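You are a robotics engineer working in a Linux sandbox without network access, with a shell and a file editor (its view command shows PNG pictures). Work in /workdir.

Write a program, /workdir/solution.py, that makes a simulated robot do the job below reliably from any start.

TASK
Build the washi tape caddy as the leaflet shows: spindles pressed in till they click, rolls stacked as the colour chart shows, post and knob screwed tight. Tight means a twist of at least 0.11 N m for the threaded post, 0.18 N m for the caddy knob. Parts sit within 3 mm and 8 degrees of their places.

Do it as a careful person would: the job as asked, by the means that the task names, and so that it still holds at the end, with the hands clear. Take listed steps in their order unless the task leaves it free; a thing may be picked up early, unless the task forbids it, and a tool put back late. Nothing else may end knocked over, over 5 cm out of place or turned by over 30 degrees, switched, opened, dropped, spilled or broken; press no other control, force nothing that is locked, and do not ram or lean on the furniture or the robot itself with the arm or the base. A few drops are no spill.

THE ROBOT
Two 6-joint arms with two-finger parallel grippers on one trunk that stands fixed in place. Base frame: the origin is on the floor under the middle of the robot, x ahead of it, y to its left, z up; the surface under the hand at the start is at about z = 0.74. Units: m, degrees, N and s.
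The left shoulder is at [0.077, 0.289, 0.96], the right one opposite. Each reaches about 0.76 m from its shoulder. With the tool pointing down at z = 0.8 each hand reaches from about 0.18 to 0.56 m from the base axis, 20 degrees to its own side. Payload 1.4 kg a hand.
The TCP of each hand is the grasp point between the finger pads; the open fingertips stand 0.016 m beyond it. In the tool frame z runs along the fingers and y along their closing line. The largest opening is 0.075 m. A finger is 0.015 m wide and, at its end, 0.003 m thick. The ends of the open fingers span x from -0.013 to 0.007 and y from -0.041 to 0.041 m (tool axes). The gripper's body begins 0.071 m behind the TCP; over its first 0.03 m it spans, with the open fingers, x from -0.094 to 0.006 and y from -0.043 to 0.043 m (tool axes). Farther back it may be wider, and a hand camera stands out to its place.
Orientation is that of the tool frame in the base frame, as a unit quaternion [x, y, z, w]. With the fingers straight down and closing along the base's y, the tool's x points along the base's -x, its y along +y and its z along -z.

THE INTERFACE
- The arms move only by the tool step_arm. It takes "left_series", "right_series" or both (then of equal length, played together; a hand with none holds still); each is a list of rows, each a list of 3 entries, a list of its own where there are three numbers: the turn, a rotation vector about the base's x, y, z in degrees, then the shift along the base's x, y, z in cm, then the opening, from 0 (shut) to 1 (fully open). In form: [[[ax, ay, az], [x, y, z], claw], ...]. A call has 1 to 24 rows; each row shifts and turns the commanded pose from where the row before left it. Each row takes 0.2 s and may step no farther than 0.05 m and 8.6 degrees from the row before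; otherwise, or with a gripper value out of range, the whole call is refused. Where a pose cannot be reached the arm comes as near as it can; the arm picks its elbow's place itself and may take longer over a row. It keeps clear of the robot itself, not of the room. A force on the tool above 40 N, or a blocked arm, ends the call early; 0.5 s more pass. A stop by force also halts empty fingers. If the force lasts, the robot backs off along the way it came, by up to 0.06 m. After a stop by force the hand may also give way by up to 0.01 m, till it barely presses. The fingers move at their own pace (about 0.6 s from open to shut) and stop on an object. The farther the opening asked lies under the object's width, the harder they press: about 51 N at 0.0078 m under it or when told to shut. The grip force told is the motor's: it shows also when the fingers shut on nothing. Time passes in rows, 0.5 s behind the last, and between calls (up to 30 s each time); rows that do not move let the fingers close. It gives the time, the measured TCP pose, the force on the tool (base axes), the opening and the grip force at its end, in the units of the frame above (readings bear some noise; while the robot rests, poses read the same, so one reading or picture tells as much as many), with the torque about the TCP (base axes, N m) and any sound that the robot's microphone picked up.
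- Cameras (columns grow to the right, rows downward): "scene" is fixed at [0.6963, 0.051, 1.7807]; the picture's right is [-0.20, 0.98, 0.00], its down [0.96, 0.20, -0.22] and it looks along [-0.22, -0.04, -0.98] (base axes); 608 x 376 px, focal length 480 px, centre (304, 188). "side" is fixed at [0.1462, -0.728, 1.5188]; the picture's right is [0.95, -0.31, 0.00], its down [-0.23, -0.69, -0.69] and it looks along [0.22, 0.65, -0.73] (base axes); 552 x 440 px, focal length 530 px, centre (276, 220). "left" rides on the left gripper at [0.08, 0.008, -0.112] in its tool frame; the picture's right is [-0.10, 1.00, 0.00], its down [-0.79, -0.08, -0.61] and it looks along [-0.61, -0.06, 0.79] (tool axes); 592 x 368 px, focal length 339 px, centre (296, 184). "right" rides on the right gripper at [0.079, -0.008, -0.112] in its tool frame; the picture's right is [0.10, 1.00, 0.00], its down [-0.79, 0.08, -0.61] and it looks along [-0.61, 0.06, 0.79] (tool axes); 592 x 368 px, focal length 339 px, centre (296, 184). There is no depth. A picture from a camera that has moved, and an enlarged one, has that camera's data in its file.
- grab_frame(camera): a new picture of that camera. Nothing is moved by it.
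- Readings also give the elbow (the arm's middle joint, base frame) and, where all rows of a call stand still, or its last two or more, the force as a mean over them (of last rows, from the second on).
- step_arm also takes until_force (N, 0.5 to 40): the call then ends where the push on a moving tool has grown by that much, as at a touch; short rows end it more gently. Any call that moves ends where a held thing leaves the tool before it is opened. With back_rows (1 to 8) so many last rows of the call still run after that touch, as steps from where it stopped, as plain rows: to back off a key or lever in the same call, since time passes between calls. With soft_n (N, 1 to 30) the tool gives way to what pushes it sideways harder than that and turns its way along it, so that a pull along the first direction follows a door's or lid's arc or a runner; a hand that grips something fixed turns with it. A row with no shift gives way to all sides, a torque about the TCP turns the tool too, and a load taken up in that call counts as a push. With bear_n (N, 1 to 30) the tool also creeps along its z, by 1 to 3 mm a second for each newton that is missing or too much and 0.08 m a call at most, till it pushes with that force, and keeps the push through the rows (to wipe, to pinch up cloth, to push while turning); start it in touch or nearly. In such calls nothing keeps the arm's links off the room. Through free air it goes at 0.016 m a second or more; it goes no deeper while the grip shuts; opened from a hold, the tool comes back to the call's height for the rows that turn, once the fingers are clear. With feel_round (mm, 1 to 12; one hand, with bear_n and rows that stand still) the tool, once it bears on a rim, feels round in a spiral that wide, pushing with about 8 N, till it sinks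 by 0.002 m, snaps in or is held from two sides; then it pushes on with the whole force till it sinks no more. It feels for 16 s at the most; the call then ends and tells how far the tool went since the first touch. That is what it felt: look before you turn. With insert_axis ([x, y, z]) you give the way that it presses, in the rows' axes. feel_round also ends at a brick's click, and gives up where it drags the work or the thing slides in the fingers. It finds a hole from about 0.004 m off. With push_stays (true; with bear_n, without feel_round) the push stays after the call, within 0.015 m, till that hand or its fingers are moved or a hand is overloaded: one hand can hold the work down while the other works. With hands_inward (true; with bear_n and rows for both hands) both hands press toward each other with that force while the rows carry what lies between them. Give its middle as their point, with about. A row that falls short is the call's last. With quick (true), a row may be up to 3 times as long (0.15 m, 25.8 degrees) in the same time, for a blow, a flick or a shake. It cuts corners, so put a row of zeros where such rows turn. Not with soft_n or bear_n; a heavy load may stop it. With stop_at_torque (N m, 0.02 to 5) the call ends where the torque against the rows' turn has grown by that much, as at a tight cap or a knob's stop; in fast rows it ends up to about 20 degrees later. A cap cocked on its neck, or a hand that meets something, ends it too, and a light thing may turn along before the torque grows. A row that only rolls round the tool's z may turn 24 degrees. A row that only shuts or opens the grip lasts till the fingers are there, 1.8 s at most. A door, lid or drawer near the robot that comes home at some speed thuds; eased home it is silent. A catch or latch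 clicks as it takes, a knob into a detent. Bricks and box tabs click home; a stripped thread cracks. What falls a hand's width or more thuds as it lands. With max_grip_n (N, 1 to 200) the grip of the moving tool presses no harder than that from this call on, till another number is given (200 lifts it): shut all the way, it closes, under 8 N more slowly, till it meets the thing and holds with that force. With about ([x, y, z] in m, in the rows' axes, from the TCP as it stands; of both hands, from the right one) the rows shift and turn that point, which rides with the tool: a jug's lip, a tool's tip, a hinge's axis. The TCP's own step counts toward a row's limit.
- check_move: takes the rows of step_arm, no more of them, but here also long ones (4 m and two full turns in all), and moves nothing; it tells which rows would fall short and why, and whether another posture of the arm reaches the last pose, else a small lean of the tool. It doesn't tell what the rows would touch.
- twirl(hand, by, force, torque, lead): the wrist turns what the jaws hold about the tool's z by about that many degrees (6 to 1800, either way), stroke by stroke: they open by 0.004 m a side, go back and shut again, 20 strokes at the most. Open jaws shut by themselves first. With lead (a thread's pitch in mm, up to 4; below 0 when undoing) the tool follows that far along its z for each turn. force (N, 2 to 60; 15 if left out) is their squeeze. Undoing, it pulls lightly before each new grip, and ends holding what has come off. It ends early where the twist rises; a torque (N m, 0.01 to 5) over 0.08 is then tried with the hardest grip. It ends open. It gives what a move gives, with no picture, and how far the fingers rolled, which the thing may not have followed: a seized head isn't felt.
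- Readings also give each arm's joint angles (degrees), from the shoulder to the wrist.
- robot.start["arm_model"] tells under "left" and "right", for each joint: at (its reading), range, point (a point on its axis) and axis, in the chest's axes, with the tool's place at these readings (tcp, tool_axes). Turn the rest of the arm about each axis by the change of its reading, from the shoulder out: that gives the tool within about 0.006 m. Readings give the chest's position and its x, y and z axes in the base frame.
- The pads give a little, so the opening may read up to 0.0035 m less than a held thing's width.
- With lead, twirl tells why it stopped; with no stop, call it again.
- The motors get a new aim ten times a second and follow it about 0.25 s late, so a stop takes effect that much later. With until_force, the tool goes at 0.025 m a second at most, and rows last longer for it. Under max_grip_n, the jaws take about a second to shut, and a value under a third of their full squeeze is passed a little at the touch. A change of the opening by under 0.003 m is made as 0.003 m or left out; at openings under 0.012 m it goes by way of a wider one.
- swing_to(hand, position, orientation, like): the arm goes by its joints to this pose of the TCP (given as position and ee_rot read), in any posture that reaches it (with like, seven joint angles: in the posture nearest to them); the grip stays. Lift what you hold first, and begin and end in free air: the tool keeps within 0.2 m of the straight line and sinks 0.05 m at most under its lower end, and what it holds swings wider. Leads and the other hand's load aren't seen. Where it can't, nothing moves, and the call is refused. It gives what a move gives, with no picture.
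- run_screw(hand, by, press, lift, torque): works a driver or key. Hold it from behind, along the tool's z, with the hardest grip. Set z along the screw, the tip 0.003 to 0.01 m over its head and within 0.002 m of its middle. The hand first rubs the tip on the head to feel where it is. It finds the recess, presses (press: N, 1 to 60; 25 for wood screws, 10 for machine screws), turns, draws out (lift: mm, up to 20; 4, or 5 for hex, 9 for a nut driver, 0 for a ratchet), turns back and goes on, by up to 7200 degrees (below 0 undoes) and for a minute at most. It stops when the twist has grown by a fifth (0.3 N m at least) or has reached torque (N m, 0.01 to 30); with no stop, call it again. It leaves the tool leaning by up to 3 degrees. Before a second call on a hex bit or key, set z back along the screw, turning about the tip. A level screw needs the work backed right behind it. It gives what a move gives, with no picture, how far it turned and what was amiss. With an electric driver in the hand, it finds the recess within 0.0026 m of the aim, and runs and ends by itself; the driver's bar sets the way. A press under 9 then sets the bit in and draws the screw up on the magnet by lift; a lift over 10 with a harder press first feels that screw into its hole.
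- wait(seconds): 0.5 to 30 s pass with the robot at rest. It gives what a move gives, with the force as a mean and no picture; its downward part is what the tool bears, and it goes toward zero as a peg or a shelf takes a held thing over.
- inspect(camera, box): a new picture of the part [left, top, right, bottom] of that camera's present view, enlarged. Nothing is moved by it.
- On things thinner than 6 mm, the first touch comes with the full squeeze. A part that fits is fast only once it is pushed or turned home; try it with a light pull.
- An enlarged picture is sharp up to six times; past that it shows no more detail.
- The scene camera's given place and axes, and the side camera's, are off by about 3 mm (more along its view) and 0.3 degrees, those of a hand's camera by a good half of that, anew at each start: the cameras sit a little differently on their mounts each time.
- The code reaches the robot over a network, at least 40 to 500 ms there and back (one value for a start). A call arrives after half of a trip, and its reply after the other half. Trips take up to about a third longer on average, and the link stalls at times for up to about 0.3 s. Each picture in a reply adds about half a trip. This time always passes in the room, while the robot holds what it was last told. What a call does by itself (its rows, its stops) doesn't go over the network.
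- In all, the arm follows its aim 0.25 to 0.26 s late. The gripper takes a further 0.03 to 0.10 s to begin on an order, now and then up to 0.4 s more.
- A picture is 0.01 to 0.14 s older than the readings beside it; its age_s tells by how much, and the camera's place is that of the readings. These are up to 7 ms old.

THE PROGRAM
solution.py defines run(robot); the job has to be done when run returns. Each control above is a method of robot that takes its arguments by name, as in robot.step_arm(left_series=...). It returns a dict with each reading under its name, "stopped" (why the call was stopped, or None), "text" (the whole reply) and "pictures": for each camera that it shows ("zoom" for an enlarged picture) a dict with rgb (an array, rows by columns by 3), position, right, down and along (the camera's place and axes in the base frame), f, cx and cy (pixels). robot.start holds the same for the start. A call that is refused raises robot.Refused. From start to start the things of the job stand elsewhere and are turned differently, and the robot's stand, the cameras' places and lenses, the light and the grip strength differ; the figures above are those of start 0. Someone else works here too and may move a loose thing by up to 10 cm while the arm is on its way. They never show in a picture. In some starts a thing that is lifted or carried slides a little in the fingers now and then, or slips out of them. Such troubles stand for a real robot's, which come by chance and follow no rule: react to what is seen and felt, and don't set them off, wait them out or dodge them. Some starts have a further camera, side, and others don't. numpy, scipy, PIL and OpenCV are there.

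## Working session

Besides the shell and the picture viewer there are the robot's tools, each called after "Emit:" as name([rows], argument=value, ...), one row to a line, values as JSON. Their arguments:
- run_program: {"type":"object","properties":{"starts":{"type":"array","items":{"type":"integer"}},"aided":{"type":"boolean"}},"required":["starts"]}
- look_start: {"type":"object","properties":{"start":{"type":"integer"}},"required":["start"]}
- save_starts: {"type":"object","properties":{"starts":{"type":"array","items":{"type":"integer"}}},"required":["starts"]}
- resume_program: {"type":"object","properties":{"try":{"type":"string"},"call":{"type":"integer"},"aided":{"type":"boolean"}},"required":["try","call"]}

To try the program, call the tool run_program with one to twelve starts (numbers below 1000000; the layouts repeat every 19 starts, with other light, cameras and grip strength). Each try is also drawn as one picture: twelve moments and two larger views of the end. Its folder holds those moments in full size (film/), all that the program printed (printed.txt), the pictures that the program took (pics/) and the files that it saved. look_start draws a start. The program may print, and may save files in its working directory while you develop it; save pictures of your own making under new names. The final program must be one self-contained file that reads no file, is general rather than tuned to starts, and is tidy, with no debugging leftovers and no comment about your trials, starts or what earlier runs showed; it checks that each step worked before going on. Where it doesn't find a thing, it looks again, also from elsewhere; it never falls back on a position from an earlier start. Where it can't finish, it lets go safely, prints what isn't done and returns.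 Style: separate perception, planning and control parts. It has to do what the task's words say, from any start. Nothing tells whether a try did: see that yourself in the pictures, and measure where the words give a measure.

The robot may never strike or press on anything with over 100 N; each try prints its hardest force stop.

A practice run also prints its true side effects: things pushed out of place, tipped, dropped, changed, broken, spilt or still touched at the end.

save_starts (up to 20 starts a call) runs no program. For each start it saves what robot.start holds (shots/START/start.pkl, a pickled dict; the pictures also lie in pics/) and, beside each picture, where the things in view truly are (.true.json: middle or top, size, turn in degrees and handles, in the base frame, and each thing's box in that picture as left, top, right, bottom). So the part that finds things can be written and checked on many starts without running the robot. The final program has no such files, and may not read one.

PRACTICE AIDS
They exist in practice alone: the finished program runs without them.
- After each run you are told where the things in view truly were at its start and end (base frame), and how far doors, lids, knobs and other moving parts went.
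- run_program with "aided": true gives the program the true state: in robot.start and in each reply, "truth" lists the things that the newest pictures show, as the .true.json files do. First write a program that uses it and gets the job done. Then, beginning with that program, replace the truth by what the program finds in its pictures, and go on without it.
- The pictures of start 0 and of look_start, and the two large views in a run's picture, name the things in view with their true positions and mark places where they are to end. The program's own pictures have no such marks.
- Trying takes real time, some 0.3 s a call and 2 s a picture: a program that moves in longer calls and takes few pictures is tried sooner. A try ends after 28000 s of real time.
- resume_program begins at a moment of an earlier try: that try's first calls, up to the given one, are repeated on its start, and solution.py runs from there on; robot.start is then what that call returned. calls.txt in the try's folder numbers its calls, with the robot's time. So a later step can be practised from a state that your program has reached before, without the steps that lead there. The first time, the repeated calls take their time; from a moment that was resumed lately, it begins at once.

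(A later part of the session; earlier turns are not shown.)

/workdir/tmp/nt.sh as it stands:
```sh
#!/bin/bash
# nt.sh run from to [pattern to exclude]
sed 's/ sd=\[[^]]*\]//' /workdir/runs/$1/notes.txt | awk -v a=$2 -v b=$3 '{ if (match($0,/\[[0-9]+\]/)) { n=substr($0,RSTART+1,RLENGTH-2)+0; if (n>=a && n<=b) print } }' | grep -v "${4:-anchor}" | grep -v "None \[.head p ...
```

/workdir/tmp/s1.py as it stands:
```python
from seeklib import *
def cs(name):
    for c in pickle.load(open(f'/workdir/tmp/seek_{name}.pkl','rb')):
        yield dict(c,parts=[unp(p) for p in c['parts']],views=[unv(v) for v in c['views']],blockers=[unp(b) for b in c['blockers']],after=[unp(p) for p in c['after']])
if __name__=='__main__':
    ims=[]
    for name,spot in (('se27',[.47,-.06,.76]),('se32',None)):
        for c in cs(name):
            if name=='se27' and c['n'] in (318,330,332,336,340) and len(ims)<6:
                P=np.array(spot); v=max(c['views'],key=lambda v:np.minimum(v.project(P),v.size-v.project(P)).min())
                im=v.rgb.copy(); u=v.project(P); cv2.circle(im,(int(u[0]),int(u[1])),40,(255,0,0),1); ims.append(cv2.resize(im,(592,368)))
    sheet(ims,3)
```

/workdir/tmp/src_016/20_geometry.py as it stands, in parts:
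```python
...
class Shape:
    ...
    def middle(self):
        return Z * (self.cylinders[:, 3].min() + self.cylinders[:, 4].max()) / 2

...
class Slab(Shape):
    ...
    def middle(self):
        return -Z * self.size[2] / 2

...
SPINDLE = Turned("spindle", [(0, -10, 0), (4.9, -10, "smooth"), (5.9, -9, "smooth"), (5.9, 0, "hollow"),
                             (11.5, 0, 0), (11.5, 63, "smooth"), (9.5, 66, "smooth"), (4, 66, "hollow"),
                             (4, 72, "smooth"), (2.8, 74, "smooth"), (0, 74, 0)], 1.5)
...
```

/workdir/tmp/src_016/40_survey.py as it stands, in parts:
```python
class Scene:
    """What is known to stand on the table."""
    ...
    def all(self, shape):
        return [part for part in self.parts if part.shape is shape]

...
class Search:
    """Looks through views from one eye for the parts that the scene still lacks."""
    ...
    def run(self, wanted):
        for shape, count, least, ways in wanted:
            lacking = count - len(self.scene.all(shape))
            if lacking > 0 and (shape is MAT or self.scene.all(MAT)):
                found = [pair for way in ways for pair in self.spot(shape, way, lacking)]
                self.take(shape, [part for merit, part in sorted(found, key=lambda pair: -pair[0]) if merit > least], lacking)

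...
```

View /workdir/tmp/o.png

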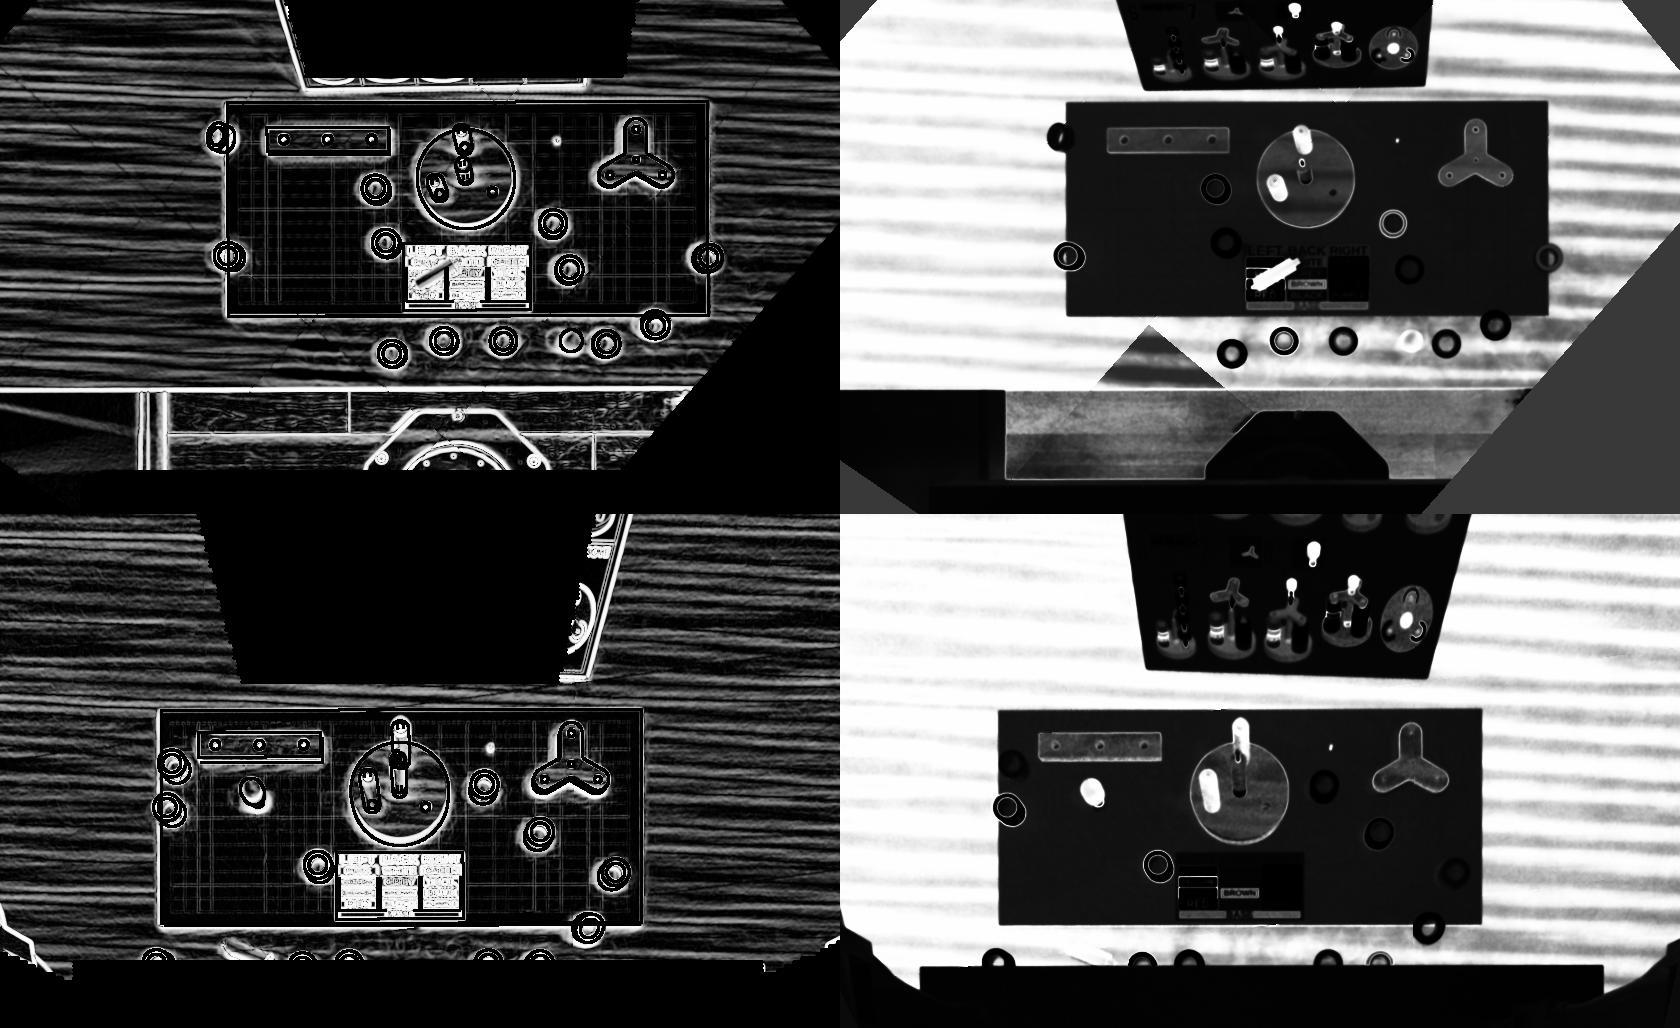

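```bash
cd /workdir && cat > tmp/s3.py <<'E'
from s1 import *
for c in [c for c in cs('se27') if c['n']==318]:
    sc=Scene(); sc.parts=c['parts']; S=Search(sc,c['views'],c['blockers'][1:],c['region'])
    print(c['wanted'],len(sc.parts),[(p.name,p.middle.round(3)) for p in sc.all(SPINDLE)])
    S.run([k for k in Search.USUAL if k[0].name in c['wanted']])
    print([(p.name,p.middle.round(3)) for p in sc.all(SPINDLE)])
E
python tmp/s3.py; tmp/nt.sh 016_start27 150 300 'anchor|follow|held|peck' 190
```

```text
['mat', 'chart', 'base', 'rack', 'plate', 'roll', 'spindle', 'post', 'knob'] 6 [('spindle', array([ 0.645, -0.069,  0.799])), ('spindle', array([ 0.575, -0.032,  0.799]))]
[('spindle', array([ 0.645, -0.069,  0.799])), ('spindle', array([ 0.575, -0.032,  0.799])), ('spindle', array([ 0.457, -0.025,  0.76 ]))]
['spindle'] 21 [('spindle', array([ 0.645, -0.069,  0.799])), ('spindle', array([ 0.575, -0.032,  0.799]))]
[('spindle', array([ 0.645, -0.069,  0.799])), ('spindle', array([ 0.575, -0.032,  0.799])), ('spindle', array([ 0.457, -0.025,  0.76 ]))]
[154] shut 0.0216 50.4 [-0.08  0.11 -0.02 -0.17  0.29 -0.78]
[156]   anchor right sup=0.89/422 d=[ 0.21 -0.03  0.4  -0.34 -0.03  1.48]
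[156] place 2.042 lean 65
[158]   follow sup=0.87/422 d=[ 0.    0.    0.12 -0.07  0.04 -0.  ]
[159]   anchor left sup=0.76/114 d=[ 0.2  -0.36 -0.01  0.32 -3.68  2.71]
[159]   held sup=0.82/232 d=[ 0.77 -0.18 -0.01  1.26 -2.04 -0.37] near 10.17 10.16 0.3192
[159] align [ -0.9   -0.16  -0.09  -1.05  -3.34 -14.61]
[161]   follow sup=0.84/412 d=[ 0.   -0.   -0.18  0.06  0.07 -0.  ]
[162]   anchor left sup=0.69/191 d=[-0.24 -0.01 -0.08 -1.87  0.86  0.13]
[162]   held sup=0.84/254 d=[ 0.04  0.03 -0.   -1.    1.79 -0.26] wide 10.87 11.01 0.1801
[164]   follow sup=0.83/402 d=[-0.    0.   -0.12 -0.07 -0.22 -0.01]
[165]   anchor left sup=0.68/201 d=[ 0.24  0.18  0.15  0.46  1.43 -0.3 ]
[165]   held sup=0.82/255 d=[ 0.3   0.23 -0.    0.31 -0.56  0.08] near 10.72 10.62 0.08105
[165] peck 0 before [-0.47 -0.36 -0.11  0.   -0.52  0.28] after [-0.85 -0.71 -0.01  2.9  -2.72 -0.36] aside [0. 0.] [-6.6, 2.5, 2.3]
[167]   follow sup=0.83/403 d=[-0.    0.    0.09 -0.2  -0.16 -0.01]
[168]   anchor left sup=0.70/203 d=[ 0.27 -0.05 -0.03  0.38 -0.84  0.04]
[168]   held sup=0.85/237 d=[ 0.13  0.05 -0.01  0.23 -0.49  0.07] near 10.83 10.72 0.01484
[168] peck 1 before [ 0.85  0.71  0.01 -2.9   2.72  3.86] after [-0.62 -0.47 -0.01  0.22  0.75 -2.26] aside [-0.  0.] [-1.0, 0.2, 1.7]
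[169] press 10 [-0.12  0.25  0.12 -0.41  1.05 -4.05] [-1.7, 0.4, 11.9] [0.07, 0.04, 0.02]
[170] press 15 [-0.37  0.72  0.45 -1.61  1.25 -7.03] [-1.1, 0.5, 15.9] [0.06, 0.04, 0.03]
   [171] None ['heard: snap']
[171] press 20 [  0.07   1.05   0.33  -2.53   2.12 -11.78] [-7.2, 4.3, 21.0] [-0.09, -0.36, 0.13]
[172] eased [-0.54 -0.48 -0.52  0.18 -1.29  0.87] [4.0, -2.2, -1.7]
[175]   follow sup=0.85/384 d=[-0.    0.    0.18 -0.45  1.09 -0.01]
[176]   anchor left sup=0.76/110 d=[-0.02 -0.04 -0.   -0.13 -2.07  1.22]
[176]   seated sup=0.85/183 d=[-0.03  0.16 -0.01  0.68  0.4  -4.71] [0.59 0.38 0.29]
[176] CKPT 2 cpu 38.05
[176] STEP left spindle 339.9
[179] pick spindle left 4.511 sup=0.90/174 d=[-0.17 -0.04  0.04  8.34  4.42  0.63]
[181] pick spindle left 4.362 sup=0.94/174 d=[-0.22 -0.05 -0.31 -0.33 -2.45 -0.04]
[183] shut 0.0217 49.8 [-0.13  0.15  0.29  0.47  1.1  -0.18]
[184] set down spindle [0.42 0.09 0.76] 0.4789 0 0
[193] pick spindle left 2.048 sup=0.88/184 d=[-0.06  0.04 -0.16 -6.69  3.54 -0.78]
[195] shut 0.0216 50.2 [-0.26  0.05  0.11 -0.32 -0.27  0.32]
[197]   follow sup=0.86/492 d=[-0.    0.    0.16 -0.55 -0.47 -0.02]
[197] place 0.2676 lean 65
[200]   follow sup=0.84/492 d=[-0.    0.    0.01 -0.1  -0.11 -0.02]
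[201]   anchor left sup=0.82/293 d=[-0.11 -0.38 -0.93 -2.75 -2.65  2.34]
[201]   held sup=0.84/286 d=[-0.38 -0.21  0.    0.03  1.06  0.24] wide 11.36 11.71 0.6128
[201] align [ -0.27  -0.92  -1.39  -1.17  -5.68 -14.36]
[203]   follow sup=0.82/486 d=[-0.    0.   -0.02  0.03  0.01 -0.03]
[204]   anchor left sup=0.74/333 d=[-0.03 -0.05  0.39  0.99  0.01  0.73]
[204]   held sup=0.86/291 d=[-0.2   0.09  0.01  0.14 -0.4  -0.06] wide 12.01 12.11 0.3075
[206]   follow sup=0.82/463 d=[-0.    0.    0.05  0.04 -0.31 -0.03]
[207]   anchor left sup=0.80/311 d=[ 0.15  0.23 -0.05 -1.16 -0.13 -1.9 ]
[207]   held sup=0.84/276 d=[ 0.17  0.    0.02 -0.01 -0.12 -0.08] wide 10.92 11.5 0.5427
[207] peck 0 before [ 0.38  0.49  0.45  0.06  2.04 -0.46] after [-0.57  0.18 -0.82 -0.26 -1.43 -0.06] aside [0. 0.] [-1.1, 2.1, 5.2]
[209]   follow sup=0.86/465 d=[ 0.    0.   -0.1  -0.01  1.26 -0.01]
[210]   anchor left sup=0.81/305 d=[-0.06 -0.07 -0.01  0.31 -0.95  0.88]
[210]   held sup=0.83/246 d=[ 0.3  -0.01  0.    0.   -0.05  0.2 ] wide 9.851 10.68 0.4757
[210] peck 1 before [ 0.57 -0.18  0.82  0.26  1.43  3.56] after [ 0.22  0.02 -0.33 -0.16  0.15 -5.01] aside [-0.  0.] [-2.4, 1.4, 1.1]
[211] press 10 [ 0.15  0.23  0.35 -0.3   1.27 -2.58] [-4.9, 2.4, 13.6] [0.05, 0.02, 0.06]
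   [212] None ['heard: snap']
[212] press 15 [ 0.31  0.79  0.59 -1.38  2.16 -5.68] [-1.7, 0.0, 16.5] [0.04, -0.01, 0.07]
[213] eased [-0.52 -0.1  -0.1   0.12  0.01  0.82] [-2.0, -0.5, 0.4]
[216]   follow sup=0.84/455 d=[-0.    0.    0.01 -0.09 -0.27 -0.02]
[217]   anchor left sup=0.79/234 d=[-0.05 -0.23 -0.48  0.51  0.84  1.2 ]
[217]   seated sup=0.77/262 d=[-0.01  0.02  0.   -0.14 -0.1  -4.82] [-0.15 -0.1   0.18]
[217] CKPT 3 cpu 51.31
[217] STEP right spindle 408.8
[219] pick spindle left 4.27 sup=0.87/163 d=[-0.29 -0.58 -5.78  1.81  1.64  1.54]
[222] shut 0.0216 50.2 [-0.09 -0.07  0.18  0.72  0.06 -0.34]
[223] set down spindle [ 0.48 -0.05  0.76] 1.358 0 0
[231] pick spindle right 2.173 sup=0.25/162 d=[-0.05 -0.09 -1.26  0.33  1.56 -1.89]
[231] MISHAP the spindle is not where it was
[231] STEP right spindle 434.8
[236]   follow sup=0.82/656 d=[-0.   -0.    0.01 -0.06 -0.86  0.  ]
[253] pick spindle right 3.157 sup=0.81/182 d=[ 0.04  0.01 -0.15 -1.85 -2.49  0.65]
[257] shut 0.0217 49.8 [ 0.02 -0.13  0.03  0.63  0.82  0.88]
[259]   anchor left sup=0.78/597 d=[ 0.21 -0.04 -0.44 -1.59 -2.65  0.67]
[259] place 0.5769 lean 70
[261]   follow sup=0.74/597 d=[ 0.   -0.   -0.07 -0.52  0.28 -0.01]
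[262]   anchor right sup=0.87/321 d=[ 0.15 -0.49  0.22 -1.    0.2   2.06]
[262]   held sup=0.75/271 d=[-0.22 -0.01 -0.1  -0.03 -0.01  1.1 ] near 9.819 9.818 0.3826
[262] align [  1.3   -0.58   0.09  -1.98   3.44 -15.99]
[264]   follow sup=0.75/593 d=[ 0.   -0.    0.16  0.54 -0.23  0.01]
[265]   anchor right sup=0.88/360 d=[ 0.24 -0.   -0.2  -0.8  -0.07  0.12]
[265]   held sup=0.76/263 d=[ 0.45 -0.05 -0.06 -0.1  -0.42 -0.16] wide 9.675 9.84 0.2131
[267]   follow sup=0.75/568 d=[ 0.   -0.   -0.01  0.02  0.04  0.  ]
[268]   anchor right sup=0.84/369 d=[-0.24  0.07  0.23 -1.11  2.01 -0.66]
[268]   held sup=0.75/241 d=[-0.25  0.04 -0.05  0.01  0.3   0.09] wide 9.251 9.317 0.3937
[268] peck 0 before [-0.2  -0.01  0.2  -0.65  0.81 -0.24] after [ 0.44  0.09  0.32  0.88  0.09 -1.65] aside [0. 0.] [-1.7, -1.4, 3.3]
[270]   follow sup=0.74/579 d=[ 0.   -0.   -0.1  -0.52  0.46 -0.01]
[271]   anchor right sup=0.83/374 d=[-0.02  0.16 -0.06  0.36 -0.29 -0.56]
[271]   held sup=0.78/244 d=[-0.79  0.12 -0.08 -0.02 -0.1  -0.16] wide 9.7 9.803 0.6052
[271] peck 1 before [-0.44 -0.09 -0.32 -0.88 -0.09  5.15] after [-0.15 -0.42  0.61  0.32  0.31 -0.25] aside [-0.  0.] [-3.9, -2.8, 6.2]
[273]   follow sup=0.76/579 d=[ 0.   -0.   -0.02  0.   -0.01 -0.  ]
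[274]   anchor right sup=0.86/380 d=[-0.01 -0.02  0.06 -0.05 -0.01  0.19]
[274]   held sup=0.77/254 d=[-0.61  0.09 -0.08 -0.01  0.02  0.03] wide 9.703 9.896 0.4637
[274] peck 2 before [ 0.15  0.42 -0.61 -0.32 -0.31  3.75] after [ 0.23 -0.93  0.47  1.93  2.    0.29] aside [ 0. -0.] [-1.5, -1.5, 4.2]
[276]   follow sup=0.75/580 d=[ 0.   -0.   -0.02  0.01  0.15 -0.01]
[277]   anchor right sup=0.86/382 d=[-0.09  0.04 -0.07  0.16 -0.54 -0.17]
[277]   held sup=0.78/259 d=[ 0.7  -0.12 -0.02  0.02  0.04 -0.06] wide 10.05 10.1 0.04077
[277] peck 3 before [-0.23  0.93 -0.47 -1.93 -2.    3.21] after [ 1.56 -0.9   1.14 -0.46  3.17  0.38] aside [0. 0.] [-1.1, -1.6, 3.9]
[279]   follow sup=0.77/580 d=[ 0.   -0.   -0.02  0.08 -0.11 -0.01]
[280]   anchor right sup=0.85/375 d=[ 0.01 -0.08  0.05  0.07  0.06  0.13]
[280]   held sup=0.76/268 d=[ 0.97 -0.14  0.03  0.08  0.43  0.22] wide 9.7 9.997 0.4904
[280] peck 4 before [-1.56  0.9  -1.14  0.46 -3.17  3.12] after [ 1.75 -0.97  0.74 -1.7   1.04  0.71] aside [-1.31 -0.18] [-2.4, -0.9, 4.8]
[282]   follow sup=0.73/583 d=[ 0.   -0.    0.09  0.54  0.01 -0.  ]
[283]   anchor right sup=0.85/371 d=[ 0.16  0.01  0.07 -0.86  0.2  -0.23]
[283]   held sup=0.73/265 d=[-0.71  0.19 -0.02 -0.05 -0.35 -0.12] wide 9.237 9.422 0.3247
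[283] peck 5 before [-1.75  0.97 -0.74  1.7  -1.04  2.79] after [-0.06 -0.31  0.8   0.86 -2.78  0.63] aside [ 1.08 -0.76] [-4.0, -1.6, 5.0]
[285]   follow sup=0.73/580 d=[ 0.   -0.   -0.11 -0.6   0.28 -0.  ]
[286]   anchor right sup=0.85/373 d=[-0.11  0.07 -0.04  0.77 -0.33  0.65]
[286]   held sup=0.75/245 d=[ 0.36 -0.04 -0.04  0.03  0.16  0.07] wide 9.157 9.399 0.0861
[286] peck 6 before [ 0.06  0.31 -0.8  -0.86  2.78  2.87] after [ 0.92 -0.92  0.51  0.48  0.01 -1.56] aside [-0.  0.] [-1.7, 0.0, 2.0]
[288]   follow sup=0.74/581 d=[ 0.   -0.   -0.13 -0.24 -0.15 -0.01]
[289]   anchor right sup=0.85/376 d=[ 0.03 -0.12 -0.01  0.38 -0.27 -0.38]
[289]   held sup=0.77/267 d=[ 0.57 -0.12 -0.02  0.03 -0.02 -0.08] wide 9.834 10.09 0.2957
[289] peck 7 before [-0.92  0.92 -0.51 -0.48 -0.01  5.06] after [ 1.26 -0.77  0.72 -0.53 -0.37  0.53] aside [-0.68 -1.13] [-4.2, -0.2, 4.7]
[291]   follow sup=0.75/580 d=[ 0.   -0.    0.02  0.03 -0.06 -0.  ]
[292]   anchor right sup=0.85/370 d=[ 0.06  0.06  0.08 -0.2   0.14  1.07]
[292]   held sup=0.69/242 d=[ 0.13  0.11 -0.13  0.05 -0.28  0.48] wide 7.926 8.382 0.4339
[292] peck 8 before [-1.26  0.77 -0.72  0.53  0.37  2.97] after [ 0.73 -0.72  0.61  0.68  0.33 -1.3 ] aside [1.27 0.36] [-1.2, -0.4, 5.7]
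[294]   follow sup=0.73/579 d=[ 0.   -0.   -0.11 -0.3  -0.24 -0.01]
[295]   anchor right sup=0.83/368 d=[-0.01 -0.08 -0.09  0.57 -0.81 -0.94]
[295]   held sup=0.76/251 d=[-1.28  0.07 -0.09 -0.11 -0.01 -0.52] wide 9.459 9.619 0.5332
[295] peck 9 before [-0.73  0.72 -0.61 -0.68 -0.33  4.8 ] after [-0.85 -0.72  0.58  0.57 -0.62 -0.81] aside [-0.  0.] [-3.1, 0.1, 2.8]
[295] MISHAP the spindle does not go on
[295] STEP right spindle 519
[296] set down spindle [ 0.47 -0.06  0.76] 1.818 0 0
```

```bash
cd /workdir && for s in 20 22 25 28 29 30 33 34 36; do echo "$s: $(grep MISHAP runs/016_start$s/notes.txt | cut -c1-90 | sed 's/MISHAP //' | tr '\n' ';')"; done; grep -h "heard" runs/016_start*/notes.txt | sed 's/.*heard/heard/' | sort | uniq -c; cat mock.py | head -120
```

```text
20: [250] the spindle does not go on;[322] the spindle does not go on;
22: 
25: 
28: [418] the blue roll is not where it was;[420] the left arm was stopped: out of reach;[422] the left arm was stopped: out of reach;[424] the left arm was stopped: out of reach;[426] the left arm was stopped: out of reach;[428] the left arm was stopped: out of reach;[430] the left arm was stopped: out of reach;
29: [361] the yellow roll is not where it was;
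30: [248] the spindle does not go on;
33: [244] the right spindle is not seen to be home;[257] the black roll is not where it was;[484] the blue roll does not go on;[577] the teal roll does not go on;[683] the plate does not go on;[684] the plate can't be laid down;[685] the plate can't be laid down;[686] the plate can't be laid down;[686] the plate can't be laid down;[686] the plate can't be laid down;[686] the plate can't be laid down;
34: 
36: [245] the black roll is not seen to be home;
      3 heard: pop']
      1 heard: snap', 'stops so far: 1, the hardest at 40 N']
     32 heard: snap']
"""kinematic mock: perception is stubbed, catches exceptions and planning failures"""
from replay import *
import time,traceback
from scipy.spatial.transform import Rotation as Ro
def mock(i,extra,verbose=False):
    G=program(*extra); frame,MM=G['frame'],.001
    st=pickle.load(open(f'/workdir/shots/{i}/start.pkl','rb')); M=pickle.load(open('/workdir/tmp/maps.pkl','rb'))[i]
    class Ref(Exception): pass
    class R:
        replay=True; Refused=Ref; start=st
        def __init__(s):
            s.p={h:frame(st[h+'_position'],Ro.from_quat(st[h+'_ee_rot']).as_matrix()) for h in G['HANDS']}; s.w=dict(left=.075,right=.075); s.t=0; s.pics=0; s.n=0; s.turned=0; s.calls=0
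        def reply(s,stopped=None,text=''):
            r=dict(st,stopped=stopped,text=text,pictures={},time=round(s.t,1),heard='snap' if s.n%3==0 else None); s.n+=1
            for h,p in s.p.items(): r.update({h+'_position':p[:3,3].tolist(),h+'_ee_rot':Ro.from_matrix(p[:3,:3]).as_quat().tolist(),h+'_grip_width':s.w[h],h+'_wrist_force':[0,0,0],h+'_mean force':[0,0,0]})
            return r
        def step_arm(s,**a):
            stopped=None; n=0; s.calls+=1
            for h in G['HANDS']:
                rows=a.get(h+'_series')
                if rows is None: continue
                assert 1<=len(rows)<=24; n=len(rows)
                for t,d,c in rows:
                    assert np.linalg.norm(t)<=8.6 and np.linalg.norm(d)<=5 and 0<=c<=1,(t,d,c)
                    s.p[h]=G['stepped'](s.p[h],np.r_[np.radians(t),np.array(d)/100]); w=c*.075
                    L=G['Linkage']([.06,.3 if h=='left' else -.3,.96]); sl=L.slack(L.joints(s.p[h]))
                    if sl<-.01: print('  out of range',h,np.degrees(L.joints(s.p[h])).round(),round(float(sl),3),[f.name for f in traceback.extract_stack() if 'src' in f.filename][-6:-2],[l for l in G['LOG'].getvalue().split('\n') if 'STEP' in l][-1:])
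                    if c==0: w=G['CUR'][0]
                    if abs(w-s.w[h])>.002: s.t+=.4
                    s.w[h]=w
                    if 'stop_at_torque' in a:
                        s.turned+=abs(t[2])
                        if s.turned>1500: stopped='the torque grew'; break
            s.t+=.2*n+.8; return s.reply(stopped,'')
        def grab_frame(s,camera): s.pics+=1; p=st['pictures'][camera]; return dict(s.reply(),pictures={camera:p,'zoom':p})
        def inspect(s,camera,box):
            p=st['pictures'][camera]; assert box[0]>=0 and box[1]>=0 and box[2]<=p['rgb'].shape[1] and box[3]<=p['rgb'].shape[0],box
            return s.grab_frame(camera)
    r=R(); G['CUR']=[0]; W=G['Workbench']; H=G['Handling']
    G['fit_edges']=lambda parts,views,pivot,doubt,reach,blockers=(),start=None: G['Fit'](np.eye(4),pivot,doubt,.9,100)
    G['seek_edges']=lambda parts,views,pivot,doubt,*a: G['Fit'](np.eye(4),pivot,doubt,.9,100)
    def run(self,wanted):
        if not self.scene.parts:
            self.scene.parts=[G['Part'](G['SHAPES'][n],p,c) for n,p,c in M]
            if not self.scene.all(G['POST']): self.scene.parts.append(G['Part'](G['POST'],G['shifted'](frame(self.scene.the(G['BASE']).pose[:3,3]),[.07,-.135,-.0175])))
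    G['Search'].run=run; W.calibrate=lambda s,a:[]; W.search_closely=lambda s,w:None
    G['read_chart']=lambda *a:{'back':['black','brown','grey','white'],'left':['red','orange','yellow','pink'],'right':['purple','blue','teal','green']}
    pick=H.grasp
    def p2(s,part,T,*a): G['CUR'][0]=G['GRASPS'][part.shape].width-.001; r.turned=0; return pick(s,part,T,*a)
    H.grasp=p2; W.see_seated=lambda s,part,step,views:0. if len(views)>1 else np.inf
    route=G['Planner'].route
    def r2(s,hand,start,goal,balls,obs):
        J=route(s,hand,start,goal,balls,obs); c=s.calibrations[hand]; g=G['room'](G['placed'](c.linkage.tool(J),balls),obs)
        if g.min()<min(g[0],g[-1],.012)-.001: print('  tight route',hand,np.round([g[0],g.min(),g[-1]],4),g.argmin(),[f.name for f in traceback.extract_stack() if 'src' in f.filename][-5:],[l for l in G['LOG'].getvalue().split('\n') if 'STEP' in l][-1:],[(o.name,o.middle.round(3)) for o in obs if G['room'](G['placed'](c.linkage.tool(J[g.argmin()])[None],balls),[o])[0]<g.min()+1e-6],c.linkage.tool(J[[0,g.argmin(),-1]])[:,:3,3].round(3))
        return J
    G['Planner'].route=r2
    t=time.time(); G['run'](r); L=G['LOG'].getvalue().split('\n')
    print(i,'sim',round(r.t),'pics',r.pics,'calls',r.calls,[l for l in L if 'MISHAP' in l][:3],sum('STEP' in l for l in L),'relays',sum('set down' in l for l in L),flush=True)
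    if verbose: print('\n'.join(l[:100] for l in L if any(k in l for k in ('STEP','pick','place','stroke','set down'))))
if __name__=='__main__':
    for i in sys.argv[2:]: mock(int(i),sys.argv[1].split(','),len(sys.argv)==3)
```

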